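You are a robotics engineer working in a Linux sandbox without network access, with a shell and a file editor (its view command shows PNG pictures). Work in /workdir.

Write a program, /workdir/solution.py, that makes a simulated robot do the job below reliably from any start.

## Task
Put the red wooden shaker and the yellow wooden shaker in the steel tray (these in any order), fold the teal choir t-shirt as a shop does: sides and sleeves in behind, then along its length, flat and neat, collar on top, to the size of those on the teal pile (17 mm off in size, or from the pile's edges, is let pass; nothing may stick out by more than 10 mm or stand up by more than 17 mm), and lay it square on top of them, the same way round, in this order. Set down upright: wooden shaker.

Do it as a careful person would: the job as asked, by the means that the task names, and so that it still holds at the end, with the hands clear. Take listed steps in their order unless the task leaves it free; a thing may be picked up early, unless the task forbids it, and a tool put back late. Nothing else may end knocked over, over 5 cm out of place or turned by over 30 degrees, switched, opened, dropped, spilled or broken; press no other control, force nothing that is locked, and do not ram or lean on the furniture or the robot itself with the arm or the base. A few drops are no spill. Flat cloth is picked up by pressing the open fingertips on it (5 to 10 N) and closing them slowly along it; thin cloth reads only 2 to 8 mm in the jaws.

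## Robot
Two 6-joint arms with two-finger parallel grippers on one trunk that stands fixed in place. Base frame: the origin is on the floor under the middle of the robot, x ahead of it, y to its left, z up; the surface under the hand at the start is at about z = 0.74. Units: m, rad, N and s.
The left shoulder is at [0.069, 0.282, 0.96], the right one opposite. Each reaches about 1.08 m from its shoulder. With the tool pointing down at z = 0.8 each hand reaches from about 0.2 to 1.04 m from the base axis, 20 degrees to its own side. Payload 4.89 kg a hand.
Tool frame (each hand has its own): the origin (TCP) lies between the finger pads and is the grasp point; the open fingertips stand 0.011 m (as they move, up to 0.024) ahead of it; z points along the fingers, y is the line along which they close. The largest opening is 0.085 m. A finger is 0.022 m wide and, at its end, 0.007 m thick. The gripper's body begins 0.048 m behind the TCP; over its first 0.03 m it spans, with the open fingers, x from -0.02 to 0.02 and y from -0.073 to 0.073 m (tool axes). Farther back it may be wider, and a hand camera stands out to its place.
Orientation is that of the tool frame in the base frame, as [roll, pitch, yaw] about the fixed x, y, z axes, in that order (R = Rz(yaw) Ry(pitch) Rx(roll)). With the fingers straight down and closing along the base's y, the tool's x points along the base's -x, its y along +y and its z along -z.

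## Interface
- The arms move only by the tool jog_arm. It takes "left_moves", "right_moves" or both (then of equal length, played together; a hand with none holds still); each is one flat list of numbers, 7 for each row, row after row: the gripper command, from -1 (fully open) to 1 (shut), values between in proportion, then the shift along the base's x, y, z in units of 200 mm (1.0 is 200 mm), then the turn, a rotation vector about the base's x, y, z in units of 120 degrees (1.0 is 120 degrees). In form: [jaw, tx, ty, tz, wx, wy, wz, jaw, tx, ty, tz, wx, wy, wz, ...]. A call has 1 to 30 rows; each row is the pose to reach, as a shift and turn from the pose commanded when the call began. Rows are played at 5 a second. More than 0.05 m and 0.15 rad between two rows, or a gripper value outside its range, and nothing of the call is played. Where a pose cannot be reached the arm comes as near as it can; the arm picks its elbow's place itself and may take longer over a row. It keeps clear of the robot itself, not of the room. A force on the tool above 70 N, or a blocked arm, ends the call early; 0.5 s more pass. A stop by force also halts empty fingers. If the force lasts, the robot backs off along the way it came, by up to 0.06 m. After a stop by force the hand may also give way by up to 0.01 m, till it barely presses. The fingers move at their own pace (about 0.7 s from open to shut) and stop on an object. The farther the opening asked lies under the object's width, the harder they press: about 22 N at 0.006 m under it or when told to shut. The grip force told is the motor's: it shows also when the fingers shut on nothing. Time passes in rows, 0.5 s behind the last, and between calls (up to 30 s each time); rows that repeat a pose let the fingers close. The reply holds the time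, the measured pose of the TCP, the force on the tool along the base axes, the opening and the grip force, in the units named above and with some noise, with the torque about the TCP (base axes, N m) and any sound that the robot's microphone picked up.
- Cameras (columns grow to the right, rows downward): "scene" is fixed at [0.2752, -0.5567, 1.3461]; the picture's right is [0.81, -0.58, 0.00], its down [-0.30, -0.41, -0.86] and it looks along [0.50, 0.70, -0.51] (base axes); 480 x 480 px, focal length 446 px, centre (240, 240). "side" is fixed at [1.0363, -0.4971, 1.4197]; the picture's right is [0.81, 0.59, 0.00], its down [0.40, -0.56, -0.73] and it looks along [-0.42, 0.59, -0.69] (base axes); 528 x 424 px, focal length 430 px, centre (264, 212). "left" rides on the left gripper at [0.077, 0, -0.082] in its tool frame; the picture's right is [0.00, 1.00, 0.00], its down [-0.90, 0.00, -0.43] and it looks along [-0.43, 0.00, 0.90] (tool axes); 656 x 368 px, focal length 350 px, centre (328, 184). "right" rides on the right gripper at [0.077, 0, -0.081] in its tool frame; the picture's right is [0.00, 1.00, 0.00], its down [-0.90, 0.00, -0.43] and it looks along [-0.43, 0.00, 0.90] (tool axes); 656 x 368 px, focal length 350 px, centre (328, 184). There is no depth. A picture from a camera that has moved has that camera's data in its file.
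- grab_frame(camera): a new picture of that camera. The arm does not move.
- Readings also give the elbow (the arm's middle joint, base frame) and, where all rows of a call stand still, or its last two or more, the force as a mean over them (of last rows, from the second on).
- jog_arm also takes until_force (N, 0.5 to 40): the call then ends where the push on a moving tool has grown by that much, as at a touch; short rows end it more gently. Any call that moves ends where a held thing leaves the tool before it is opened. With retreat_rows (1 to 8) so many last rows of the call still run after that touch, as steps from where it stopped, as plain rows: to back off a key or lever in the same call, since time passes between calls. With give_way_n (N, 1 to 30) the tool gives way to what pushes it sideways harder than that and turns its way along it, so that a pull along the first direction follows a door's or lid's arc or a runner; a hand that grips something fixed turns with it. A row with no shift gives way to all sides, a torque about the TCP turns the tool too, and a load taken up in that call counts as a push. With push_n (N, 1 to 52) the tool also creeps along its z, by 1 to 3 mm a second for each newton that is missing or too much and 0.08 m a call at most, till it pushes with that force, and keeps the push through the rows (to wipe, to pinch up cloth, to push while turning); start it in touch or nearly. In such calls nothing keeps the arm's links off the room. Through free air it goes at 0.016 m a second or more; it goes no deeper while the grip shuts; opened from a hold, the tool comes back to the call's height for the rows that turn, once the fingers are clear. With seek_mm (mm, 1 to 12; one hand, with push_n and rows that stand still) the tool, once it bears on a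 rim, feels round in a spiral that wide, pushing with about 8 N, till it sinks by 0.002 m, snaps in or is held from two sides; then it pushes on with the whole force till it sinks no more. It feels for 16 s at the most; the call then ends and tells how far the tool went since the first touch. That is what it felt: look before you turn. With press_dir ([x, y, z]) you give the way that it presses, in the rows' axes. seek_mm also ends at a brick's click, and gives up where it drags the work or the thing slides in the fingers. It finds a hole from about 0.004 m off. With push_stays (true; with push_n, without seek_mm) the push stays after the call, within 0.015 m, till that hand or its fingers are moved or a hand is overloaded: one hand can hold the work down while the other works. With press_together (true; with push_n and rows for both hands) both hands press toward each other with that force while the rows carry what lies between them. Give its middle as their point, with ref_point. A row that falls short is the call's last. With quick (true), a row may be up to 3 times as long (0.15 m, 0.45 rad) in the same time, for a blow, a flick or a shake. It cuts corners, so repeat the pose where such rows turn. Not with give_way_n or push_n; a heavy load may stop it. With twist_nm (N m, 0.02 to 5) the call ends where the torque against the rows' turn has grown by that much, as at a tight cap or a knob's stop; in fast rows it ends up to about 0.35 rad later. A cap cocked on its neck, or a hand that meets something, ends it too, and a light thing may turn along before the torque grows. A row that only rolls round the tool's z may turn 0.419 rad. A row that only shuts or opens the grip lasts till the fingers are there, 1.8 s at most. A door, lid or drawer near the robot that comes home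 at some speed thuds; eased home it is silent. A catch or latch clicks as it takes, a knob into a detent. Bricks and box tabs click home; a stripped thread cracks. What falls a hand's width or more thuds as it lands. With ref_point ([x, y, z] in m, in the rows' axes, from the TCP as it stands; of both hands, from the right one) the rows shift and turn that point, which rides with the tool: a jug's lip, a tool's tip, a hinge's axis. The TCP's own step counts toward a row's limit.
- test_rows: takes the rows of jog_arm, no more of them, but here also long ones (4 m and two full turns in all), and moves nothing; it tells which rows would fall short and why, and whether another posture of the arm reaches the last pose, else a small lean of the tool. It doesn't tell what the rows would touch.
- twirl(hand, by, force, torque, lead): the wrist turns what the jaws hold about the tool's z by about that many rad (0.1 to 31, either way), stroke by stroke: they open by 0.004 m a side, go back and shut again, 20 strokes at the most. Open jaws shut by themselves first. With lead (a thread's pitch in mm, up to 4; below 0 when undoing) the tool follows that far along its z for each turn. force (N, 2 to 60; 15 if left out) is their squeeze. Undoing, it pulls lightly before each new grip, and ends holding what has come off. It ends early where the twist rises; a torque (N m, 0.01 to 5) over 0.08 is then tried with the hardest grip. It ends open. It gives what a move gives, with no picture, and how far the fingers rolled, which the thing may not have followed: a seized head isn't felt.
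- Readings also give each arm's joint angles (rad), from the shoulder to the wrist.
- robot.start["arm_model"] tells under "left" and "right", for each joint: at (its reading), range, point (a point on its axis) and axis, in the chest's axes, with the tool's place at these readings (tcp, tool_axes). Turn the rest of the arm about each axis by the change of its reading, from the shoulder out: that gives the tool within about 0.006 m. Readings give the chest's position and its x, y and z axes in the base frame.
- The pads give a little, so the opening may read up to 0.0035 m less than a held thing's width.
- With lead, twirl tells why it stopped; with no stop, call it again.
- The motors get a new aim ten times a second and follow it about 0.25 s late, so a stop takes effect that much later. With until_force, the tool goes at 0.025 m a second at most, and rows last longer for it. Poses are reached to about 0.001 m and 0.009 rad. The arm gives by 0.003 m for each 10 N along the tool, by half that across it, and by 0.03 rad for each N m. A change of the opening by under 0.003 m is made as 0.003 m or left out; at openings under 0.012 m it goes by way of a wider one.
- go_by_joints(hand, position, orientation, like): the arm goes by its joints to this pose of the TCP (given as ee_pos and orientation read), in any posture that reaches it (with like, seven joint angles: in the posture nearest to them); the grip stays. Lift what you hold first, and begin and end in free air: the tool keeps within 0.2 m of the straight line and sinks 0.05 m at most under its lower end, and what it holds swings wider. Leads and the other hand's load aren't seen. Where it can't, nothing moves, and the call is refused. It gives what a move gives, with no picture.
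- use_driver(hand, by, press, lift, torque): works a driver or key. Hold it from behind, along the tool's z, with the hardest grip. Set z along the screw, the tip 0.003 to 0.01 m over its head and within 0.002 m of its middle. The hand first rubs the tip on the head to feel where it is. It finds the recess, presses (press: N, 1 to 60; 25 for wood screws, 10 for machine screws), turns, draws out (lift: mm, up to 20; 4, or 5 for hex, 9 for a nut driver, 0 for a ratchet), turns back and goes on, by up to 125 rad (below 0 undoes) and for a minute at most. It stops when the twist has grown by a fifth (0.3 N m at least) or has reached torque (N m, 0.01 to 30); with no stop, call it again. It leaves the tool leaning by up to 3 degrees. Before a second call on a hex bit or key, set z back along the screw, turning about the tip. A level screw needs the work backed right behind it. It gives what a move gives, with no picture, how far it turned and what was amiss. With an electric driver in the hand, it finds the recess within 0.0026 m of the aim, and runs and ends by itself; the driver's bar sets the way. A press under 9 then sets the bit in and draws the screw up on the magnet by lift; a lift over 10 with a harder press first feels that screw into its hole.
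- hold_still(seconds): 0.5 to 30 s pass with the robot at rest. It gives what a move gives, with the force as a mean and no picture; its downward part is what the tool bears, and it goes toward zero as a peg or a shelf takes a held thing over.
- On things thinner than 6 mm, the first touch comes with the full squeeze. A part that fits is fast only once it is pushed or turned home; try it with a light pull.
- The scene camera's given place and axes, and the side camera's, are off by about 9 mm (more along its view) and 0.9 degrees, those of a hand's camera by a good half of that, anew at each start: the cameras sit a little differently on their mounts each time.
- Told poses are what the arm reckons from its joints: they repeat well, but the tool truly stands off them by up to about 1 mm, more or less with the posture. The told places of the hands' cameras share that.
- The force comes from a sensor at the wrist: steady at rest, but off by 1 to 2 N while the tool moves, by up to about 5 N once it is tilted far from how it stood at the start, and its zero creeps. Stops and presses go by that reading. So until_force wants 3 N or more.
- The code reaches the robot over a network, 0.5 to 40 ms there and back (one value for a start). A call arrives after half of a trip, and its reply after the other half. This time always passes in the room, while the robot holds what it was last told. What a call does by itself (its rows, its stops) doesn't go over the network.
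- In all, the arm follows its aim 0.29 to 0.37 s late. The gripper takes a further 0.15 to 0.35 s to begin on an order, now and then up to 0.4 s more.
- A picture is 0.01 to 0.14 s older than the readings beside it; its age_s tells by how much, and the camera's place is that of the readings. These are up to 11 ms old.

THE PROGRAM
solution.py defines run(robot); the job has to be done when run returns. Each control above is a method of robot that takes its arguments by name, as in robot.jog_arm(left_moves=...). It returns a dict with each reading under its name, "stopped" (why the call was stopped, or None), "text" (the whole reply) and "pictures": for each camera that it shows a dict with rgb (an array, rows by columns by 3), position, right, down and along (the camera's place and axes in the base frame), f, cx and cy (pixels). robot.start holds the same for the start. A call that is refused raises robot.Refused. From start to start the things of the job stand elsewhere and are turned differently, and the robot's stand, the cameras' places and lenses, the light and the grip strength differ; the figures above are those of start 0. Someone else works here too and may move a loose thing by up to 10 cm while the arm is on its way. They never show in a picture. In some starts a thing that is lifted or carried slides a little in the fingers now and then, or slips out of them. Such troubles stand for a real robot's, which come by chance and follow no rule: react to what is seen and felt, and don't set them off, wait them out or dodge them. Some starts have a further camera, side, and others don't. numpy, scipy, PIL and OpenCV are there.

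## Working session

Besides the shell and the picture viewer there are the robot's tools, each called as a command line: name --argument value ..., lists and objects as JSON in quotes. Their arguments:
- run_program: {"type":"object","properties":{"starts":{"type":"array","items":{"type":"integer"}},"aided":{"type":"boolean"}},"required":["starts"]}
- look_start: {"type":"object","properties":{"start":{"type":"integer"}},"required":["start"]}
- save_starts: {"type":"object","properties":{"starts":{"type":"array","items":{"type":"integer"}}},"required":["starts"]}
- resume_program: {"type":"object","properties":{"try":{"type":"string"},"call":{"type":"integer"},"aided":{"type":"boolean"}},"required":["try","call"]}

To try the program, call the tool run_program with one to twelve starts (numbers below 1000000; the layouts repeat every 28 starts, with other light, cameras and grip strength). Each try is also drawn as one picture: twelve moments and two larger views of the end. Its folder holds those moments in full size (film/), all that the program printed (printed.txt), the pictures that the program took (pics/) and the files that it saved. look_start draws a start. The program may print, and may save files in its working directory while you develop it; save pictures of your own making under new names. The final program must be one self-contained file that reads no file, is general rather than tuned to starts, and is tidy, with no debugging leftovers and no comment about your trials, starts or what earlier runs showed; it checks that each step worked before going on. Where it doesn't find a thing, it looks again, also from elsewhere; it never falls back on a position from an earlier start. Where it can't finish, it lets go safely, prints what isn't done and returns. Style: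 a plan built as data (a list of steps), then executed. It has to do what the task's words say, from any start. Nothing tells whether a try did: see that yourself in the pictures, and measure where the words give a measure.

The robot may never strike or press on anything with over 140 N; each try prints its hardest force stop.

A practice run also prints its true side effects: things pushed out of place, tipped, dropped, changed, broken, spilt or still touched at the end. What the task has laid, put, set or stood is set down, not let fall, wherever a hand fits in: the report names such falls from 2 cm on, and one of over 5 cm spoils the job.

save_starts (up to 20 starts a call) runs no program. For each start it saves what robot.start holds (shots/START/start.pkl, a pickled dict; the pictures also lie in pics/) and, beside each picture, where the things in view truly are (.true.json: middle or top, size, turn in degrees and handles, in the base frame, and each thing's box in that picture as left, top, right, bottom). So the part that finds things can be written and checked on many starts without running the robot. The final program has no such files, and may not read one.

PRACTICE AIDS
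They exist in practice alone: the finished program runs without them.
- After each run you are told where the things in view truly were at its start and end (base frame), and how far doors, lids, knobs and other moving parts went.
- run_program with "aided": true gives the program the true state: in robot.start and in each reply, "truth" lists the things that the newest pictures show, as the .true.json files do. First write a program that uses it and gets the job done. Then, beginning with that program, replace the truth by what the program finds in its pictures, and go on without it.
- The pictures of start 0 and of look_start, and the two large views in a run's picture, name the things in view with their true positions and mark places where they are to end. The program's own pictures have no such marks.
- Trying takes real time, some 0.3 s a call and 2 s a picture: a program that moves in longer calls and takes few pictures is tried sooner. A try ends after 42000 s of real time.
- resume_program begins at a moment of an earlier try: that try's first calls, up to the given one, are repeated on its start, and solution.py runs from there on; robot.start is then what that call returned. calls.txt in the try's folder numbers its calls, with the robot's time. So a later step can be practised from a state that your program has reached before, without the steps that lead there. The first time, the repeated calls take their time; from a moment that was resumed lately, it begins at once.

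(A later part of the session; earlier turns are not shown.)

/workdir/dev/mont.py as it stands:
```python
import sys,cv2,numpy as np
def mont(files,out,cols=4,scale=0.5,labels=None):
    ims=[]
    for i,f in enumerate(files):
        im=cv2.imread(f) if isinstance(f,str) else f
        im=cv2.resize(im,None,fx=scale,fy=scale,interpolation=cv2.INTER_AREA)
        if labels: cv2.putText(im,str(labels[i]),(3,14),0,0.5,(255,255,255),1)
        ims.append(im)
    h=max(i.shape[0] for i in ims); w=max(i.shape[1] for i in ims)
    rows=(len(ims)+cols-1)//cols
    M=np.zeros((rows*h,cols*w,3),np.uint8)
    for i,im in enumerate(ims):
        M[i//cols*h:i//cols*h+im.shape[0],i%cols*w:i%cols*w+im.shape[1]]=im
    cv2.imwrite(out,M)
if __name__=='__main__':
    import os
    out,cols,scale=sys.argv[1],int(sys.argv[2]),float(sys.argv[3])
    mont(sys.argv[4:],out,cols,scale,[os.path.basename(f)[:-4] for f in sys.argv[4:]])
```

```bash
cd /workdir && cat src/c_things.py src/c_wear.py src/d_arms.py
```

```text
def grid(middle, half, step, z):
    """A square of points at one level; rows run along x and columns along y."""
    steps = np.arange(-half, half + step / 2, step)
    return np.stack(np.broadcast_arrays(middle[0] + steps[:, None], middle[1] + steps, z), axis=-1)


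def find_table_edge(view):
    """The x at which the floor gives way to the table's near edge, or None."""
    redness, blueness = view.tints()
    points = grid(view.position[:2] + (0.12, 0), 0.2, 0.002, TABLE)
    seen = view.sample(view.clear, points) > 0
    floor = seen & (view.sample(blueness, points) > 0.13) & (view.sample(redness, points) > -0.12)
    top = seen & ~floor
    steps = [floor[row - 5:row].mean() * top[row:row + 5].mean() for row in range(5, len(points) - 5)]
    return float(points[5 + int(np.argmax(steps)), 0, 0] - 0.001) if max(steps) > 0.25 else None


def find_tray(view):
    """The frame of the tray's rim, with u along its length, or None."""
    redness, blueness = view.tints()
    seen = ((cv2.dilate(view.paint('red') | view.paint('yellow'), disc(5)) == 0) & (view.clear > 0)).astype(np.float32)
    steel = cv2.GaussianBlur(np.where((redness > -0.45) & (blueness > 0.17), seen, -seen), (0, 0), 1.5)
    cells = grid((0, 0), 0.1, 0.003, 0).reshape(-1, 3)[:, :2]
    outside = (abs(cells) - (TRAY_LENGTH / 2, TRAY_WIDTH / 2)).max(axis=1)
    inside, around = cells[outside < 0], cells[abs(outside - 0.01) < 0.01]

    def mean(image, part, guess):
        places = Frame(guess[:2], 1000 * guess[2]).world(part)
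        return view.sample(image, np.column_stack([places, np.full(len(places), TRAY_RIM)])).mean()

    def mismatch(guess):
        return mean(steel, around, guess) - mean(steel, inside, guess)

    points = grid(view.position[:2], 0.5, 0.005, TRAY_RIM)
    level = view.sample(steel, points)
    blobs = cv2.blur(level, (22, 22)) - 0.9 * cv2.blur(level, (44, 44))
    middle = points[np.unravel_index(blobs.argmax(), blobs.shape)][:2]
    starts = sorted((np.array([*middle, heading / 1000]) for heading in range(0, 180, 15)), key=mismatch)
    best = min((minimize(mismatch, start, method='Nelder-Mead',
                         options=dict(initial_simplex=start + np.eye(4, 3) * 0.012, xatol=2e-4, fatol=1e-3))
                for start in starts[:4]), key=lambda result: result.fun).x
    plain = all(mean(seen, part, best) > 0.55 and sign * mean(steel, part, best) > 0.55 * mean(seen, part, best)
                for part, sign in ((inside, 1), (around, -1)))
    return Frame(best[:2], wrap(1000 * best[2], 180)) if plain else None


@dataclass
class Shaker:
    """Where a shaker is; the axis is its heading if it lies on its side, else None."""
    place: np.ndarray
    axis: float = None
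    misfit: float = 0.0

    def rims(self):
        """Points round both ends of its painted part."""
        ring = 0.02 * unit(np.arange(0, 360, 15)).T
        if self.axis is None:
            return np.array([at(self.place + point, TABLE + z) for point in ring for z in (0.012, SHAKER_HEIGHT)])
        frame = Frame(self.place, self.axis)
        return np.array([at(frame.world([u, v]), TABLE + SHAKER_RADIUS + z) for v, z in ring for u in (-0.029, 0.029)])


def fit_shaker(view, pixels):
    """The standing or lying cylinder that best explains a silhouette."""
    ways = unit(np.arange(0, 360, 15))
    extents = (pixels @ ways).max(axis=0)
    start = view.ground(pixels.mean(axis=0), TABLE + 0.03)

    def misfit(guess):
        rims = Shaker(guess[:2], *(1000 * guess[2:])).rims()
        return ((view.pixels(rims) @ ways).max(axis=0) - extents) * norm(rims[0] - view.position) / view.picture['f']

    fits = [least_squares(misfit, np.array([*start, *axis]), loss='soft_l1', f_scale=0.002, diff_step=1e-3)
            for axis in ([], [0.03], [0.09], [0.15])]
    best = min(fits, key=lambda fit: fit.cost * (1 if len(fit.x) == 2 else 1.5))
    return Shaker(best.x[:2], *(1000 * best.x[2:]), misfit=float(np.median(abs(best.fun))))


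def find_shaker(view, colour):
    """The shaker of that colour, or None. The shirts' yellow logos are passed over."""
    centimetre = disc(int(0.005 * view.picture['f'] / (view.position[2] - TRAY_RIM)) * 2 + 1)
    painted = cv2.morphologyEx(view.paint(colour), cv2.MORPH_CLOSE, centimetre)
    cv2.drawContours(painted, outer_contours(painted), -1, 1, cv2.FILLED)
    contours = outer_contours(cv2.morphologyEx(painted, cv2.MORPH_OPEN, centimetre))
    around_fingers = cv2.erode(view.clear, disc(7))
    fits = []
    for contour in contours:
        pixels = cv2.convexHull(contour)[:, 0]
        area = cv2.contourArea(view.ground(pixels, TABLE + 0.04).astype(np.float32))
        whole = around_fingers[pixels[:, 1], pixels[:, 0]].all()
        if whole and 0.0008 < area < 0.008 and not on_teal(view, pixels):
            fits.append(fit_shaker(view, pixels.astype(float)))
    return min((fit for fit in fits if fit.misfit < 0.003), key=lambda fit: fit.misfit, default=None)


def on_teal(view, pixels):
    """Whether a patch is a print: as wide as the logo, and with teal nearly all round it."""
    middle = pixels.mean(axis=0)
    ring = np.clip(middle + 1.25 * (pixels - middle), 0, np.array(view.teal.shape[::-1]) - 1).astype(int)
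    width = min(cv2.minAreaRect(view.ground(pixels, TABLE + 0.01).astype(np.float32))[1])
    return view.teal[ring[:, 1], ring[:, 0]].mean() > 0.6 and width > 0.057


# ---------------------------------------------------------------- the shirt and its pile

OPEN, HALF_FOLDED, STRIP, PACKET = range(4)
HALF_WIDTH = FOLDED_WIDTH / 2
FOLDED_HALF = [(0.0, HALF_WIDTH), (0.425, HALF_WIDTH)] + COLLAR
PACKET_HALF = [(0.0, HALF_WIDTH), (0.205, HALF_WIDTH), (0.217, 0.06)]
SHAPES = [np.array([(u, -v) for u, v in right] + left[::-1]) for right, left in
          ((OPEN_HALF, OPEN_HALF), (OPEN_HALF, FOLDED_HALF), (FOLDED_HALF, FOLDED_HALF), (PACKET_HALF, PACKET_HALF))]
EDGE_HEIGHTS = [(0.003, 0.003), (0.003, 0.004), (0.004, 0.006), (0.005, 0.012)]
PACKET_LOGO_U = 0.081


@dataclass
class Shirt:
    """A shirt at a stage of its folding. Its frame heads for the collar from the middle of the opposite edge."""
    stage: int
    frame: Frame
    outline: Outline = None

    @property
    def middle(self):
        return self.frame.world(SHAPES[self.stage].min(axis=0) / 2 + SHAPES[self.stage].max(axis=0) / 2)

    @property
    def cover(self):
        return self.outline.cover(SHAPES[self.stage], self.frame, 0.012 if self.stage == PACKET else 0.008)

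    def spot(self, u, v):
        """Where a point of the shirt lies, going by the edges next to it."""
        nearby = self.outline.around(self.frame.world([u, v]), 0.07)
        return nearby.fit(SHAPES[self.stage], self.frame, gates=(0.02, 0.012, 0.008)).world([u, v])

    def sides(self):
        """The v of its right and its left fold, each at both ends."""
        end = SHAPES[self.stage][1, 0] - 0.03
        right = self.outline.side(self.frame, (0.02, -HALF_WIDTH), (end, -HALF_WIDTH))
        left = self.outline.side(self.frame, (end, HALF_WIDTH), (0.02, HALF_WIDTH))
        return right, left[::-1]

    def size(self):
        right, left = self.sides()
        length = self.outline.farthest(self.frame, 0, HALF_WIDTH, SHAPES[self.stage][:, 0].max() + np.array([-0.05, 0.04]))
        return length, float(np.mean(left[:, 1] - right[:, 1]))

    def squared(self):
        """The same shirt, with its frame set midway between its sides and on its back edge."""
        start, end = sum(self.sides()) / 2
        frame = self.frame.moved(*start, azimuth(end - start))
        back = self.outline.side(frame, (-0.02, 0.08), (-0.02, -0.08), gate=0.04)
        return Shirt(self.stage, frame.moved(back[:, 0].mean()), self.outline)


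def printed_frames(view, z):
    """For each logo with lettering next to it, a frame on the logo that heads for the collar."""
    letters = view.ground(np.argwhere(view.lettering)[:, ::-1], z)
    for logo in view.logo_places(z):
        near = letters[abs(norm(letters - logo) - 0.066) < 0.024]
        if len(near) > 30:
            yield Frame(logo, azimuth(logo - near.mean(axis=0)))


def find_shirt(view, stages, near, within=0.2):
    """The shirt that lies about there on the table, at the stage that fits best, or None."""
    fits = []
    for stage in stages:
        outline, shape = view.outline(*(TABLE + np.array(EDGE_HEIGHTS[stage]))), SHAPES[stage]
        if stage in (OPEN, PACKET):
            guesses = [frame.moved(-PACKET_LOGO_U if stage == PACKET else -LOGO_U)
                       for frame in printed_frames(view, TABLE + (0.024 if stage == PACKET else 0.004))]
        else:
            guesses = [Frame(near, heading).moved(*-Shirt(stage, Frame(np.zeros(2), 0)).middle) for heading in range(-180, 0, 30)]
        fits += [Shirt(stage, outline.fit(shape, guess), outline) for guess in guesses]
    best = max((fit for fit in fits if norm(fit.middle - near) < within), key=lambda fit: fit.cover, default=None)
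    if best is None or best.cover < 0.45:
        return None
    return best.squared() if best.stage >= STRIP else best


def find_pile(view, near):
    """The top shirt of the pile that stands about there, or None."""
    outline = view.outline(TABLE + 0.011, TABLE + 0.026)
    for logo in printed_frames(view, PILE_TOP):
        pile = Shirt(PACKET, outline.fit(SHAPES[PACKET], logo.moved(-PACKET_LOGO_U)), outline)
        if norm(logo.origin - near) < 0.2 and pile.cover > 0.7:
            return Shirt(PACKET, Frame(logo.origin, pile.squared().frame.heading).moved(-PACKET_LOGO_U, -0.003), outline)
    return None


def calibrate(views, shirt):
    """The camera's mount error and the shirt's frame that make all views of the open shirt agree."""
    edges = [view.cloth_edge()[0] for view in views]
    normals = np.vstack([view.outline(TABLE + 0.003).normals for view in views]) @ shirt.axes.T
    spread = np.array([0.005] * 3 + [0.01] * 3 + [0.05, 0.05, 10])

    def seen(guess):
        for view in views:
            view.remount(guess[:6])
        points = np.vstack([view.ground(edge, TABLE + 0.003) for view, edge in zip(views, edges)])
        return shirt.moved(*guess[6:]).local(points)

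    guess = np.zeros(9)
    for gate in (0.03, 0.03, 0.02, 0.012, 0.008, 0.006, 0.006):
        points = seen(guess)
        gap, distance, outward = edge_gaps(SHAPES[OPEN], points, normals)
        weight = np.clip(1 - (distance / gate) ** 2, 0, 1) / 0.004
        slopes = np.column_stack([np.sum((seen(guess + 0.01 * step) - points) * outward, axis=1) / 0.01
                                  for step in np.diag(spread)]) * weight[:, None]
        guess -= spread * np.linalg.solve(slopes.T @ slopes + np.eye(9), slopes.T @ (gap * weight) + guess / spread)
    seen(guess)
    return guess[:6], shirt.moved(*guess[6:])


# ---------------------------------------------------------------- arms

TIPS_AHEAD = 0.024
WIDE_OPEN, SHUT = 0.085, 0.0
ARM_BASES = {'left': np.array([0.06, 0.42, 0.96]), 'right': np.array([0.06, -0.42, 0.96])}
LONGEST_STRETCH = 0.803
UPRIGHT = np.zeros(2)
DOWN = [0, 0, -1]


@dataclass
class Aim:
    """A goal for a hand; what is left out stays as it is.

    The tip is where the shut fingers end. The lean is in degrees and points the way that the fingers do.
    """
    tip: np.ndarray = None
    yaw: float = None
    lean: np.ndarray = None
    opening: float = None

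    def after(self, state):
        parts = zip((self.tip, self.yaw, self.lean, self.opening), np.split(state, [3, 4, 6]))
        return np.hstack([old if new is None else new for new, old in parts]).astype(float)


def tool(yaw, lean):
    """The tool's axes: fingers down and turned by the yaw, then leaned."""
    leaned = Rotation.from_rotvec(np.radians([lean[1], -lean[0], 0])) * Rotation.from_rotvec([0, 0, np.radians(yaw)])
    return leaned.as_matrix() @ np.diag([-1.0, 1.0, -1.0])


def outward(hand, point):
    return azimuth(np.asarray(point)[:2] - ARM_BASES[hand][:2])


def stretch(hand, tip, yaw, lean):
    """How far the wrist is from the shoulder when the hand is there."""
    side, along = (1 if hand == 'right' else -1), tool(yaw, lean)[:, 2]
    wrist = tip - (TIPS_AHEAD + 0.242) * along - ARM_BASES[hand]
    swing = azimuth(wrist) - side * np.degrees(np.arcsin(min(1, 0.134 / norm(wrist[:2]))))
    across = at(unit(swing + 90), 0)
    link = np.cross(along, across)
    return norm(wrist - 0.1 * link / norm(link) - side * 0.134 * across)


def reaching(hand, state):
    """The TCP's position and axes for a state, with the tool leaned outward as far as the arm needs."""
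    tip, yaw, lean = state[:3], state[3], state[4:6]
    way = unit(outward(hand, tip))
    if stretch(hand, tip, yaw, lean) > LONGEST_STRETCH:
        if stretch(hand, tip, yaw, lean + 45 * way) > LONGEST_STRETCH:
            raise Trouble(f'the {hand} hand cannot reach {tip.round(2)}')
        lean = lean + way * brentq(lambda more: stretch(hand, tip, yaw, lean + more * way) - LONGEST_STRETCH, 0, 45)
    axes = tool(yaw, lean)
    return tip - TIPS_AHEAD * axes[:, 2], axes


def step_between(pose, other):
    return other[0] - pose[0], Rotation.from_matrix(other[1] @ pose[1].T).as_rotvec()


class Arms:
    """Moves the hands through aims, and takes pictures with their cameras."""

    def __init__(self, robot):
        self.robot = robot
        self.reading = robot.start
        self.openings = {hand: min(self.width(hand), WIDE_OPEN) for hand in HANDS}
        self.mounts = {hand: np.zeros(6) for hand in HANDS}

    def width(self, hand):
        return self.reading[f'{hand}_width']

    def pose(self, hand):
        return (np.array(self.reading[f'{hand}_ee_pos']),
                Rotation.from_euler('xyz', self.reading[f'{hand}_orientation']).as_matrix())

    def tip(self, hand):
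        position, axes = self.pose(hand)
        return position + TIPS_AHEAD * axes[:, 2]

    def state(self, hand):
        """The hand's tip, yaw, lean and opening, as one vector."""
        tip, axes = self.tip(hand), self.pose(hand)[1]
        lean = np.degrees(np.arccos(np.clip(-axes[2, 2], -1, 1))) * unit(azimuth(axes[:, 2]))
        yaw = azimuth((tool(0, lean) @ tool(0, UPRIGHT).T).T @ -axes[:, 0])
        return np.hstack([tip, outward(hand, tip) + wrap(yaw - outward(hand, tip)), lean, self.openings[hand]])

    def look(self, hand):
        picture = self.robot.grab_frame(camera=hand)['pictures'][hand]
        return View(picture, self.pose(hand), self.width(hand), self.mounts[hand])

    def move(self, ways, speed=0.24, **options):
        """Takes each hand through its aims, in step with the other. Tells whether a touch ended the move."""
        states = {hand: self.state(hand) for hand in ways}
        tracks = {hand: [] for hand in ways}
        for index in range(max(len(way) for way in ways.values())):
            goals = {hand: way[min(index, len(way) - 1)].after(states[hand]) for hand, way in ways.items()}
            for hand, rows in self._leg(states, goals, speed).items():
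                tracks[hand] += rows
            states = goals
        calls = np.array_split(np.arange(len(rows := next(iter(tracks.values())))), -(-len(rows) // 30))
        return any(self._play({hand: [track[i] for i in call] for hand, track in tracks.items()}, options)
                   for call in calls)

    def grip(self, **openings):
        self.move({hand: [Aim(opening=opening)] for hand, opening in openings.items()})

    def shift(self, hands, offset, **options):
        return self.move({hand: [Aim(self.tip(hand) + offset)] for hand in hands}, **options)

    @staticmethod
    def _leg(states, goals, speed):
        """The fewest rows that lead from the states to the goals within the speed and the rows' limits."""
        count = 1
        while True:
            shares = np.linspace(0, 1, count + 1)[:, None]
            path = {hand: states[hand] + shares * (goals[hand] - states[hand]) for hand in states}
            poses = {hand: [reaching(hand, state) for state in path[hand]] for hand in states}
            steps = [step_between(*pair) for line in poses.values() for pair in zip(line, line[1:])]
            excess = max(max(norm(shift) * 5 / speed, norm(turn) / 0.135) for shift, turn in steps)
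            if excess < 1.001:
                return {hand: list(zip(poses[hand], path[hand][:, 6]))[1:] for hand in states}
            count = max(count + 1, int(count * excess))

    def _play(self, tracks, options):
        moves = {}
        for hand, track in tracks.items():
            rows = [(1 - 2 * opening / WIDE_OPEN, *step_between(self.pose(hand), pose)) for pose, opening in track]
            moves[f'{hand}_moves'] = [float(value) for jaw, shift, turn in rows for value in
                                      (np.clip(jaw, -1, 1), *(shift / 0.2), *(turn / np.radians(120)))]
            self.openings[hand] = track[-1][1]
        try:
            self.reading = self.robot.jog_arm(**moves, **options)
        except self.robot.Refused as refusal:
            raise Trouble(f'a move was refused: {refusal}')
        stopped = self.reading['stopped']
        if stopped and 'until_force' in options and 'as was asked' in stopped:
            return True
        if stopped:
            raise Trouble(stopped)
        for hand, track in tracks.items():
            if norm(step_between(self.pose(hand), track[-1][0])[0][:2 if 'push_n' in options else 3]) > 0.012:
                raise Trouble(f'the {hand} hand fell short of its aim')
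        return False
```

```bash
cd /workdir && cat src/e_look.py src/f_shakers.py dev/dbg.py dev/k3.py dev/k2.py dev/load.py
```

```text
# ---------------------------------------------------------------- looking around

@dataclass
class Job:
    """The arms, and what is known of the scene."""
    arms: Arms
    table_edge: float = None
    shirt: Shirt = None
    shirt_side: float = None
    pile: Shirt = None
    tray: Frame = None
    shakers: dict = None
    laid: bool = False


def vantage(point, height, yaw=0.0):
    """An aim that puts the camera at that height over the table, with the point well inside its picture."""
    tip = np.asarray(point)[:2] - (0.45 * height - 0.077) * unit(yaw)
    return Aim(at(tip, TABLE + height - 0.106), yaw, UPRIGHT, WIDE_OPEN)


def vantages(point, height, yaw=0.0):
    """A vantage of the point, then further ones around it."""
    offsets = [(0, 0, 0), (0, -0.08, -25), (0, 0.08, 25), (-0.1, 0, 0), (0.08, 0, 0), (0, -0.18, 0), (0, 0.18, 0)]
    return [vantage(np.asarray(point)[:2] + (x, y), height, yaw + turn) for x, y, turn in offsets]


def search(arms, hand, aims, find, what):
    """Looks from one aim after the other till the thing is found."""
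    for aim in aims:
        try:
            arms.move({hand: [aim]})
            found = find(arms.look(hand))
        except Trouble:
            continue
        if found is not None:
            return found
    raise Trouble(f'{what} was not found')


def park(arms, hand):
    """Draws a hand up and back to its own side, out of the other's way."""
    place = np.array([0.55, 0.36, 0.98] if hand == 'left' else [0.58, -0.64, 0.98])
    if norm(arms.tip(hand) - place) > 0.02:
        arms.move({hand: [Aim(at(arms.tip(hand), max(arms.tip(hand)[2], 0.88))), Aim(place, 0, UPRIGHT)]})


def tune_camera(job, hand):
    """Finds the open shirt, and tunes the hand's camera on its outline."""
    arms, views = job.arms, []

    def sight(view):
        views.append(view)
        return find_shirt(view, [OPEN], middle, 0.4)

    middle = job.shirt.frame.world([0.15, 0]) if job.shirt else np.array([0.76, -0.23])
    shirt = search(arms, hand, vantages(middle, 0.47 if hand == 'right' else 0.4), sight, 'the shirt')
    arms.move({hand: [vantage(shirt.frame.world([0.2, -0.02]), 0.31, -80)]})
    arms.mounts[hand], frame = calibrate([views[-1], arms.look(hand)], shirt.frame)
    job.shirt = Shirt(OPEN, frame)
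    return views[-1]


def look_at_shirt(job):
    stage, middle = job.shirt.stage, job.shirt.middle
    yaw = wrap(job.shirt.frame.heading + 90, 180) if stage in (HALF_FOLDED, STRIP) else 0
    height, ahead = [(0.47, -0.05), (0.46, 0), (0.4, 0.045), (0.33, -0.015)][stage]
    park(job.arms, 'left')
    job.shirt = search(job.arms, 'right', vantages(middle + ahead * unit(yaw), height, yaw),
                       lambda view: find_shirt(view, range(max(stage - 1, 0), stage + 1), middle), 'the shirt')


def look_at_pile(job):
    middle = job.pile.middle if job.pile else job.shirt.frame.world([0.22, -0.43])
    job.pile = search(job.arms, 'right', vantages(middle - (0.04, 0), 0.38), lambda view: find_pile(view, middle), 'the pile')


def survey(job):
    arms = job.arms
    park(arms, 'left')
    job.table_edge = find_table_edge(tune_camera(job, 'right')) or search(
        arms, 'right', vantages(job.shirt.frame.origin, 0.35), find_table_edge, "the table's edge")
    look_at_pile(job)
    park(arms, 'right')
    tune_camera(job, 'left')
    job.shirt_side = job.shirt.frame.world(SHAPES[OPEN][-1])[1]


# ---------------------------------------------------------------- the shakers

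SHAKER_COLOURS = ('red', 'yellow')
SHAKER_TOP = TRAY_FLOOR + SHAKER_HEIGHT
TRAY_SLOTS = rectangle(0.05, 0.05)


def outside_of(tray, points):
    """How far points lie outside of the tray's rim; below zero within it."""
    beyond = abs(tray.local(points)) - (TRAY_LENGTH / 2, TRAY_WIDTH / 2)
    return np.where(beyond.max(axis=-1) > 0, norm(np.maximum(beyond, 0)), beyond.max(axis=-1))


def stands_in(tray, shaker):
    return shaker.axis is None and outside_of(tray, shaker.place) < -0.008


def look_closely(arms, colour, shaker):
    return search(arms, 'left', vantages(shaker.place, 0.24), lambda view: find_shaker(view, colour),
                  f'the {colour} shaker')


def look_at_shakers(job):
    """Looks for the tray and for both shakers."""
    arms, found = job.arms, {}
    middle = np.array([job.table_edge + 0.17, job.shirt_side + 0.17])

    def aims():
        yield vantage(middle, 0.42)
        if found.get('tray'):
            yield from vantages(found['tray'].origin, 0.28)[:3]
        yield from vantages(middle, 0.42)[1:]

    def gather(view):
        found['tray'] = found.get('tray') or find_tray(view)
        for colour in SHAKER_COLOURS:
            shaker = found.get(colour) or find_shaker(view, colour)
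            on_table = shaker and shaker.place[0] > job.table_edge and shaker.place[1] < middle[1] + 0.3
            found[colour] = shaker if on_table else None
        return found if all(found.values()) else None

    search(arms, 'left', aims(), gather, 'the tray or a shaker')
    job.tray = found.pop('tray')
    job.shakers = {colour: shaker if shaker.axis is None and outside_of(job.tray, shaker.place) > 0.03
                   else look_closely(arms, colour, shaker) for colour, shaker in found.items()}


def shakers_in_tray(job):
    return all(stands_in(job.tray, shaker) for shaker in job.shakers.values())


def stance(hand, point, yaw, top=TABLE + 0.035):
    """The least lean along the yaw with which the hand reaches the point, from the table up to top."""
    for lean in range(0, 36):
        if all(stretch(hand, at(point, z), yaw, lean * unit(yaw)) <= LONGEST_STRETCH for z in (TABLE, top)):
            return lean
    return np.inf


def roomiest_yaw(job, shaker, other):
    """The yaw at which the open fingers have most room between the tray's wall and the other shaker."""
    ahead = outward('left', shaker.place)
    turns = range(0, 180, 15) if shaker.axis is None else (shaker.axis - ahead, shaker.axis - ahead + 90)

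    def merit(turn):
        fingers = shaker.place + np.outer([-0.045, 0.045], unit(ahead + turn + 90))
        room = min(*abs(outside_of(job.tray, fingers)), *(norm(fingers - other.place) - 0.04), 0.02)
        return room - (1e-5 * abs(turn) if shaker.axis is None else 0.008 * abs(np.sin(np.radians(ahead + turn - shaker.axis))))

    return ahead + max((wrap(turn, 180) for turn in turns), key=merit)


def take_shaker(arms, colour, shaker, yaw, lean):
    """Closes the left hand round a shaker after a last look from just above. Gives the tip's offset from it."""
    along = tool(yaw, lean * unit(yaw))[:, 2]
    offset = up(TABLE + (0.038 if shaker.axis is None else SHAKER_RADIUS + 0.004)) + TIPS_AHEAD * along
    for _ in range(3):
        arms.move({'left': [Aim(at(shaker.place, 0) + offset - 0.09 * along, yaw, lean * unit(yaw), WIDE_OPEN)]})
        seen = find_shaker(arms.look('left'), colour)
        if seen is None or (seen.axis is None) != (shaker.axis is None):
            break
        shift, shaker.place = norm(seen.place - shaker.place), seen.place
        if shift < 0.012:
            tip = at(shaker.place, 0) + offset
            arms.move({'left': [Aim(tip - 0.07 * along, opening=0.076)]})
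            if arms.move({'left': [Aim(tip)]}, until_force=6):
                raise Trouble(f'something is in the way of the grip on the {colour} shaker')
            arms.grip(left=SHUT)
            if arms.width('left') < SHAKER_RADIUS:
                break
            return offset
    raise Trouble(f'the {colour} shaker is not where it was')


def foot_row(view, colour):
    """The row of the picture in which the held shaker ends: it tells how low the shaker hangs."""
    rows = np.flatnonzero(view.paint(colour)[:, int(view.middle[0])])
    return rows[0] if len(rows) else np.inf


def set_down(arms, tip):
    """Lowers the left hand till what it holds touches. Tells whether it did so at about the tip's height."""
    touched = arms.move({'left': [Aim(tip - up(0.012))]}, until_force=4)
    return touched and arms.tip('left')[2] < tip[2] + 0.018


def release_shaker(arms):
    arms.grip(left=min(arms.width('left') + 0.014, WIDE_OPEN))
    arms.move({'left': [Aim(arms.tip('left') + up(0.08))]}, speed=0.15)


def move_shaker(job, colour, other, place, floor, new_yaw):
    """Takes a shaker to a place, on its feet if it stood and else on its side along the new yaw.

    It travels just clear of what is in its way. If it slides in the fingers, or finds no footing, it goes back.
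    """
    arms, shaker = job.arms, job.shakers[colour]
    yaw = roomiest_yaw(job, shaker, other)
    if shaker.axis is not None:
        new_yaw += wrap(yaw - shaker.axis, 180)
    lean = min(stance('left', place, new_yaw, top=0.85), 30)
    offset = take_shaker(arms, colour, shaker, yaw, lean)
    row = foot_row(arms.look('left'), colour)
    start, end = arms.tip('left'), at(place + norm(offset[:2]) * unit(new_yaw), offset[2] + floor - TABLE)
    way = np.linspace(start, end, 30)[:, :2]
    obstacle = SHAKER_TOP if norm(way - other.place).min() < 0.058 else TRAY_RIM
    z = offset[2] + obstacle + 0.015 - TABLE
    before_rim = way[max(np.argmax(outside_of(job.tray, way) < 0.035) - 1, 0)]
    arms.move({'left': [Aim(at(start, z)), Aim(at(before_rim, z), new_yaw, lean * unit(new_yaw))]}, speed=0.12)
    if shaker.axis is not None or abs(foot_row(arms.look('left'), colour) - row) < 10:
        arms.move({'left': [Aim(at(end, z))]}, speed=0.12)
        if set_down(arms, end):
            return release_shaker(arms)
    arms.move({'left': [Aim(at(arms.tip('left'), z)), Aim(at(start, z), yaw, lean * unit(yaw))]}, speed=0.12)
    set_down(arms, start)
    release_shaker(arms)
    raise Trouble(f'the {colour} shaker was put back')


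def stand_up(job, colour, other):
    """Lays a fallen shaker on a free spot, takes it there from a slant, and tips it onto its end."""
    arms, yaw = job.arms, 45
    spot = np.array([job.table_edge + 0.11, job.tray.origin[1] + 0.13])
    move_shaker(job, colour, other, spot, TABLE, yaw)
    shaker = look_closely(arms, colour, Shaker(spot))
    if shaker.axis is None:
        return
    yaw += wrap(shaker.axis - yaw, 180)
    take_shaker(arms, colour, shaker, yaw, -55)
    end = at(shaker.place, TABLE + SHAKER_HEIGHT / 2) + TIPS_AHEAD * tool(yaw, 35 * unit(yaw))[:, 2]
    arms.move({'left': [Aim(arms.tip('left') + up(0.025)), Aim(end + up(0.02), yaw, 35 * unit(yaw))]}, speed=0.12)
    set_down(arms, end)
    release_shaker(arms)


def put_shaker_in_tray(job):
    """Deals with the next shaker: standing ones go first, and of those the one nearest to the tray."""
    tray = job.tray
    colour, other = sorted(job.shakers, key=lambda colour: (
        stands_in(tray, job.shakers[colour]), job.shakers[colour].axis is not None,
        norm(job.shakers[colour].place - tray.origin)))
    other = job.shakers[other]
    if job.shakers[colour].axis is not None:
        return stand_up(job, colour, other)
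    slot = max(tray.world(TRAY_SLOTS), key=lambda slot: norm(slot - other.place))
    ahead = outward('left', slot)
    move_shaker(job, colour, other, slot, TRAY_FLOOR, ahead + wrap(tray.heading - ahead, 90))


# ---- development logging
import builtins, time, os, sys, traceback
T0 = time.time(); CALLS = [0]; TRUTH = [[]]; LAST = {}
def log(*a):
    with open('log.txt', 'a') as f: builtins.print(*a, file=f)
def print(*a):
    log('PRINT', *a); builtins.print(*[str(x)[:150] for x in a])
def truth(name='teal choir t-shirt'):
    return [t for t in TRUTH[0] if t['name'] == name]
def caller():
    names = [f.name for f in traceback.extract_stack()[:-2] if f.name not in ('move', '<genexpr>', '<lambda>', 'grip', 'shift', '_play', 'carry_out', 'run', '<module>')]
    return '/'.join(names[-2:])
_p = Arms._play
def _play(self, tracks, options):
    try:
        return _p(self, tracks, options)
    finally:
        CALLS[0] += 1; r = self.reading
        log(f"[{CALLS[0]}] {caller()} t={r['clock']:.1f} real={time.time()-T0:.0f}", *[f"{h[0]}: {self.state(h)[:3].round(3)} y={self.state(h)[3]:.0f} l={norm(self.state(h)[4:6]):.0f} w={r[h+'_width']} F={r[h+'_contact_force']}" for h in tracks], (r['stopped'] or '')[:90],
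            *[l for l in r['text'].split('\n') if 'reach' in l or 'meet' in l or 'sound' in l or 'heard' in l])
Arms._play = _play
def _look(self, hand):
    r = self.robot.grab_frame(camera=hand); CALLS[0] += 1
    TRUTH[0] = r.get('truth') or []
    log(f"[{CALLS[0]}] LOOK {hand} {caller()}")
    for t in TRUTH[0]:
        if t['name'] == 'teal choir t-shirt': d = (t['own_corners'], t['neck'], t['top_z'])
        elif t['name'] in ('wooden shaker', 'steel tray', 'folded teal t-shirt'): d = (t['centre'], t['yaw'], t['tilt'])
        else: continue
        if d not in LAST.setdefault(t['name'], []): log('     T', t['name'][:12], *d); LAST[t['name']].append(d)
    with open('views.txt', 'a') as f: builtins.print(__import__('json').dumps(dict(n=CALLS[0], hand=hand, by=caller(), pose=[x.tolist() for x in self.pose(hand)], w=self.width(hand), mount=self.mounts[hand].tolist(), truth=TRUTH[0])), file=f)
    return View(r['pictures'][hand], self.pose(hand), self.width(hand), self.mounts[hand])
Arms.look = _look
def traced(name):
    f = globals()[name]
    def g(*a, **k):
        r = f(*a, **k); log('     ', name, [x for x in a if isinstance(x, str)], '->', str(r).replace('\n', ' ')[:200]); return r
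    globals()[name] = g
np.set_printoptions(precision=4, suppress=True)
for n in ('find_tray', 'find_table_edge'): traced(n)

START = int(os.getcwd().split('start')[-1]) if 'start' in os.getcwd() else -1
def _shown(name):
    f = globals()[name]
    def g(*a, **k):
        r = f(*a, **k)
        try: size = np.round(r.size(), 3) if r and r.stage >= STRIP else ''
        except Trouble: size = '?'
        log('     ', name, r and (r.stage, r.frame.origin, round(r.frame.heading, 1), 'cover', round(r.cover, 2), size)); return r
    globals()[name] = g
_shown('find_shirt'); _shown('find_pile')

ORDER = [0, 1, 2, 3, 4, 5, 8, 9, 13, 19, 24, 27]
K = ORDER.index(START) if START in ORDER else 0
TUNE.update(arc3=(0.07, 0.11, 0.15)[K % 3], sweep3=(0.03, 0.0)[K // 3 % 2], stretch3=(0.002, 0.008)[K // 6], sweep2=0.03, slack2=(0.02, 0.013)[K % 2], sleeve=((0.344, -0.238), (0.349, -0.233))[K // 2 % 2])
log(TUNE)
_bo = brush_off
def brush_off(arms, way, reach):
    arms.look('left'); arms.look('right'); _bo(arms, way, reach)
_ch = check_hold
def check_hold(arms, hands):
    if list(hands) == ['right'] and arms.tip('right')[2] > 0.78: arms.look('right')
    _ch(arms, hands)
_fh = find_hem
def find_hem(arms, frame):
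    arms.look('left'); r = _fh(arms, frame); log('     hem', frame.local(r.origin)); return r

# dry run: cloth steps in the air
_reach = reaching; _tip = Arms.tip; DRY = [0.0]
def reaching(hand, state):
    p, R = _reach(hand, state); return p + up(DRY[0]), R
Arms.tip = lambda self, hand: _tip(self, hand) - up(DRY[0])
_mv = Arms.move
def _move(self, ways, speed=0.24, **options):
    if not DRY[0]: return _mv(self, ways, speed, **options)
    if 'until_force' in options:
        _mv(self, {h: [Aim(self.tip(h) - up(0.012))] for h in ways}); return True
    return _mv(self, ways, speed)
Arms.move = _move
def check_hold(arms, hands): pass
def find_hem(arms, frame): return frame
def synth(shirt):
    P = shirt.frame.world(SHAPES[shirt.stage]); pts, ns = [], []
    for a, b in zip(P, np.roll(P, -1, 0)):
        for q in np.linspace(a, b, int(norm(b - a) / 0.002) + 1): pts.append(q); ns.append(unit(azimuth(b - a) - 90))
    return Shirt(shirt.stage, shirt.frame, Outline(np.array(pts), np.array(ns)))
def fake_look(job):
    DRY[0] = 0.02
    stage, middle = job.shirt.stage, job.shirt.middle
    yaw = wrap(job.shirt.frame.heading + 90, 180) if stage in (HALF_FOLDED, STRIP) else 0
    park(job.arms, 'left')
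    job.arms.move({'right': [vantage(middle - 0.05 * unit(yaw), (0.47, 0.45, 0.4, 0.32)[stage], yaw)]})
    job.shirt = synth(job.shirt)
def let_go(arms):
    log(arms.reading['text'][:900]); raise SystemError
for s in PLAN[2:]:
    s.looks = [fake_look if l is look_at_shirt else l for l in s.looks]
del PLAN[-1]
_run = run
def run(robot):
    try: _run(robot)
    except SystemError: pass
import glob,sys,pickle,json,os,numpy as np,cv2
sys.path.insert(0,'/workdir/dev')
src=''.join(open(f).read() for f in sorted(glob.glob('/workdir/src/*.py')))
exec(compile(src,'src','exec'),globals())
from lay import survey as survey_data, layout
def mk(v,mount=np.zeros(6),opening=0.085): return View(v['pic'],v['pose'],opening,mount)
def tframe(t):
    c=np.array(t['own_corners'])[:,:2]; o=(c[0]+c[1])/2
    return Frame(o,azimuth(c[3]+c[2]-c[0]-c[1])*0.5+0.5*(azimuth(c[3]-c[2])-90))
def mounts():
    f='/workdir/dev/mounts.pkl'
    if not os.path.exists(f):
        M={}
        for s in range(28):
            S=survey_data(s); V=[mk(S[k]) for k in ('shirt','cal2')]; M[s]=calibrate(V,find_flat_shirt(V[0]))[0]
        pickle.dump(M,open(f,'wb'))
    return pickle.load(open(f,'rb'))
from outl import loadpic
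def views(run, by=''):
    """yields (tag, view, record) of a logged run"""
    for d in sorted(glob.glob(f'/workdir/runs/{run}*')):
        if not os.path.exists(d+'/views.txt'): continue
        fs=[f for f in sorted(glob.glob(d+'/pics/*.png')) if not os.path.basename(f).startswith('000')]
        for f,l in zip(fs,open(d+'/views.txt')):
            r=json.loads(l)
            if by in r['by']:
                r['file']=f
                yield os.path.basename(d)+':'+os.path.basename(f)[:3], View(loadpic(f),[np.array(x) for x in r['pose']],r['w'],np.array(r['mount'])), r
def tr(r,name): return [t for t in r['truth'] if t['name']==name]
```

```bash
cd /workdir && cat dev/t15.py dev/sv.py dev/hm.py dev/v.py; ls runs | tail -30; ls runs/025_start0 2>/dev/null || ls runs/025*; nproc
```

```text
# packets right after the length fold
exec(open('/workdir/dev/load.py').read())
run=sys.argv[1]; which=sys.argv[2]; cols=int(sys.argv[3]) if len(sys.argv)>3 else 4; N=1600//cols; ims=[]
only=sys.argv[4].split(',') if len(sys.argv)>4 else None
for d in sorted(glob.glob(f'/workdir/runs/{run}_start*'),key=lambda d:int(d.split('start')[-1])):
    s=d.split('start')[-1]
    if only and s not in only: continue
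    fs=[f for f in sorted(glob.glob(d+'/pics/*.png')) if not os.path.basename(f).startswith('000')]
    L=list(zip(fs,map(json.loads,open(d+'/views.txt'))))
    hem=[i for i,(f,r) in enumerate(L) if 'find_hem' in r['by']]
    if not hem: continue
    looks=[i for i,(f,r) in enumerate(L) if 'look_at_shirt' in r['by']]
    tops=[i for i,(f,r) in enumerate(L) if 'look_at_top' in r['by']]
    try: i={'strip':lambda:[i for i in looks if i<hem[0]][-1],'packet':lambda:[i for i in looks if i>hem[-1]][0],'beside':lambda:looks[-1],'top':lambda:tops[0],'last':lambda:tops[-1]}[which]()
    except IndexError: continue
    f,r=L[i]; p=loadpic(f); v=View(p,[np.array(x) for x in r['pose']],r['w'],np.array(r['mount']))
    t=tr(r,'teal choir t-shirt')[0]; z=dict(strip=.75,packet=.757,beside=.757,top=.797,last=.797)[which]; h=0.25 if which=='strip' else 0.16
    if which in('top','last'):
        P=sorted(tr(r,'folded teal t-shirt') or [x for _,q in L for x in tr(q,'folded teal t-shirt')][-2:],key=lambda t:-t['centre'][2])[0]; F=Frame(np.array(P['centre'][:2]),P['yaw']+90)
    else: F=Frame(np.array(t['centre'][:2]),azimuth(np.array(t['neck'][:2])-t['centre'][:2]))
    res=2*h/N; V,U=np.meshgrid(h-res*np.arange(N),h-res*np.arange(N)); P=F.world(np.stack([U,V],-1))
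    im=cv2.remap(p['rgb'],v.pixels(np.dstack([P,np.full((N,N),z)])).astype('f4'),None,cv2.INTER_CUBIC)[...,::-1].copy()
    im=cv2.convertScaleAbs(im,alpha=125/np.median(im[...,1][im[...,1]>0]))
    if which!='strip': cv2.polylines(im,[((h-rectangle(0.229,0.189)[:,::-1])/res).astype(np.int32)],True,(255,255,255),1)
    T=eval(open(d+'/log.txt').readline()) if open(d+'/log.txt').read(1)=='{' else {}
    cv2.putText(im,f"{s} top {t['top_z']}",(4,14),0,0.5,(0,255,255)); cv2.putText(im,' '.join(f'{k}={T[k]}' for k in sys.argv[5:] if k in T),(4,N-6),0,0.42,(0,255,255))
    ims.append(im)
while len(ims)%cols: ims.append(np.zeros_like(ims[0]))
cv2.imwrite('/workdir/dev/m.png',np.vstack([np.hstack(ims[i:i+cols]) for i in range(0,len(ims),cols)]))
# usage: sv.py RUN by k starts|all z half cols [frame] : k-th view taken by `by` of each start, rectified about the truth shirt middle
exec(open('/workdir/dev/load.py').read())
run,by,k,starts=sys.argv[1:5]; k=int(k); z,h=map(float,sys.argv[5:7]); cols=int(sys.argv[7]); N=1600//cols
ds=sorted(glob.glob(f'/workdir/runs/{run}_start*'),key=lambda d:int(d.split('start')[-1]))
ims=[]
for d in ds:
    s=d.split('start')[-1]
    if starts!='all' and s not in starts.split(','): continue
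    fs=[f for f in sorted(glob.glob(d+'/pics/*.png')) if not os.path.basename(f).startswith('000')]
    L=[(f,r) for f,r in zip(fs,map(json.loads,open(d+'/views.txt'))) if by in r['by']]
    if not -len(L)<=k<len(L): continue
    f,r=L[k]; p=loadpic(f); v=View(p,[np.array(x) for x in r['pose']],r['w'],np.array(r['mount']))
    t=tr(r,'teal choir t-shirt'); t=t[0] if t else None
    c=np.array(t['centre'][:2]) if t and 'centre' in t else v.ground(v.middle,z)
    head=float(sys.argv[8]) if len(sys.argv)>8 else 0
    F=Frame(c,head); res=2*h/N
    V,U=np.meshgrid(h-res*np.arange(N),h-res*np.arange(N)); P=F.world(np.stack([U,V],-1))
    px=v.pixels(np.dstack([P,np.full((N,N),z)])).astype('f4')
    im=cv2.remap(p['rgb'],px,None,cv2.INTER_CUBIC)[...,::-1].copy()
    im=cv2.convertScaleAbs(im,alpha=140/np.median(im[im>0]) *0.8)
    for a in np.arange(-0.3,0.31,0.05):
        for b in np.arange(-0.3,0.31,0.05): cv2.circle(im,(int((h-b)/res),int((h-a)/res)),1,(255,255,255),-1)
    cv2.putText(im,f"{s} {os.path.basename(f)[:5]} top {t['top_z'] if t else ''}",(4,14),0,0.5,(0,255,255))
    ims.append(im)
while len(ims)%cols: ims.append(np.zeros_like(ims[0]))
cv2.imwrite('/workdir/dev/m.png',np.vstack([np.hstack(ims[i:i+cols]) for i in range(0,len(ims),cols)]))
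# height maps by plane sweep: hm.py RUN by group(-1) starts z0
exec(open('/workdir/dev/load.py').read())
def heights(V,F,h,N,zs,win=9):
    res=2*h/N; W,U=np.meshgrid(h-res*np.arange(N),h-res*np.arange(N)); P=F.world(np.stack([U,W],-1))
    G=[]
    for v in V:
        g=np.log(v.picture['rgb'].astype('f4')[...,:2].sum(2)+10); g=cv2.GaussianBlur(g,(0,0),0.7); G.append(g)
    C=[]
    for z in zs:
        Q=np.dstack([P,np.full((N,N),z)]); I=[v.sample(g,Q) for v,g in zip(V,G)]; M=[v.sample(v.clear,Q)>0 for v in V]
        I=[i-cv2.GaussianBlur(i,(0,0),3) for i in I]; I=[i/np.sqrt(cv2.GaussianBlur(i*i,(0,0),win/2)+1e-5) for i in I]
        num=sum(cv2.GaussianBlur(I[a]*I[b]*(M[a]&M[b]),(0,0),win/2) for a in range(len(V)) for b in range(a))
        C.append(num/(len(V)*(len(V)-1)/2))
    C=np.array(C); H=cv2.medianBlur(zs[C.argmax(0)].astype('f4'),5)
    return H,C.max(0),P
if __name__=='__main__':
    run,by,grp,starts=sys.argv[1:5]; z0=float(sys.argv[5]); n=int(sys.argv[6]) if len(sys.argv)>6 else 3; ims=[]
    for s in starts.split(','):
        L=[(v,r) for _,v,r in views(f'{run}_start{s}',by) if f'start{s}/' in r['file']]; g=int(grp)%(len(L)//n); L=L[g*n:g*n+n]
        t=tr(L[0][1],'teal choir t-shirt')[0]; F=Frame(np.array(t['centre'][:2]),azimuth(np.array(t['neck'][:2])-t['centre'][:2]))
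        H,S,P=heights([v for v,_ in L],F,0.14,200,np.arange(z0-0.004,z0+0.06,0.001))
        im=cv2.applyColorMap(np.clip((H-z0)/0.05*255,0,255).astype('u1'),cv2.COLORMAP_TURBO); 
        rgb=L[0][0].sample(L[0][0].picture['rgb'],np.dstack([P,np.where(S>0.25,H,z0+0.02)]))[...,::-1]; teal=(rgb[...,1].astype(int)>rgb[...,2])|(rgb[...,2]>1.5*np.median(rgb[...,1]))
        im[S<0.2]=0; im=cv2.resize(np.vstack([im,cv2.convertScaleAbs(rgb,alpha=1.3)]),None,fx=1.33,fy=1.33)
        cv2.putText(im,f"{s} top {1000*(t['top_z']-z0):.0f} med {1000*(np.median(H[50:150,50:150])-z0):.0f}",(4,14),0,0.5,(255,255,255)); ims.append(im)
    bar=cv2.applyColorMap(np.tile(np.linspace(0,255,ims[0].shape[1]*min(6,len(ims))).astype('u1'),(16,1)),cv2.COLORMAP_TURBO)
    for k in range(0,50,5): cv2.putText(bar,str(k),(int(k/50*bar.shape[1]),13),0,0.45,(255,255,255))
    while len(ims)>6 and len(ims)%6: ims.append(np.zeros_like(ims[0]))
    cv2.imwrite('/workdir/dev/m.png',np.vstack([np.hstack(ims[i:i+6]) for i in range(0,len(ims),6)]+[bar]))
# usage: v.py run_prefix cols scale [first [last]] : montage of a run's pictures into dev/m.png
import sys,glob,os
sys.path.insert(0,'/workdir/dev')
from mont import mont
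d=sorted(glob.glob(f'/workdir/runs/{sys.argv[1]}*'))[0]
fs=[f for f in sorted(glob.glob(d+'/pics/*.png')) if not os.path.basename(f).startswith('000')]
a=int(sys.argv[4]) if len(sys.argv)>4 else 0; b=int(sys.argv[5]) if len(sys.argv)>5 else 999
fs=[f for f in fs if a<=int(os.path.basename(f)[:3])<=b]
if os.path.exists('/workdir/dev/m.png'): os.remove('/workdir/dev/m.png')
mont(fs,'/workdir/dev/m.png',int(sys.argv[2]),float(sys.argv[3]),[os.path.basename(f)[:-4] for f in fs])
022_start6
023_start13
023_start19
023_start24
023_start27
023_start9
024_start0
024_start1
024_start13
024_start19
024_start2
024_start24
024_start27
024_start3
024_start4
024_start5
024_start8
024_start9
025_start0
025_start1
025_start13
025_start19
025_start2
025_start24
025_start27
025_start3
025_start4
025_start5
025_start8
025_start9
calls.txt
film
film.png
log.txt
pics
printed.txt
solution.py
views.txt
2
```

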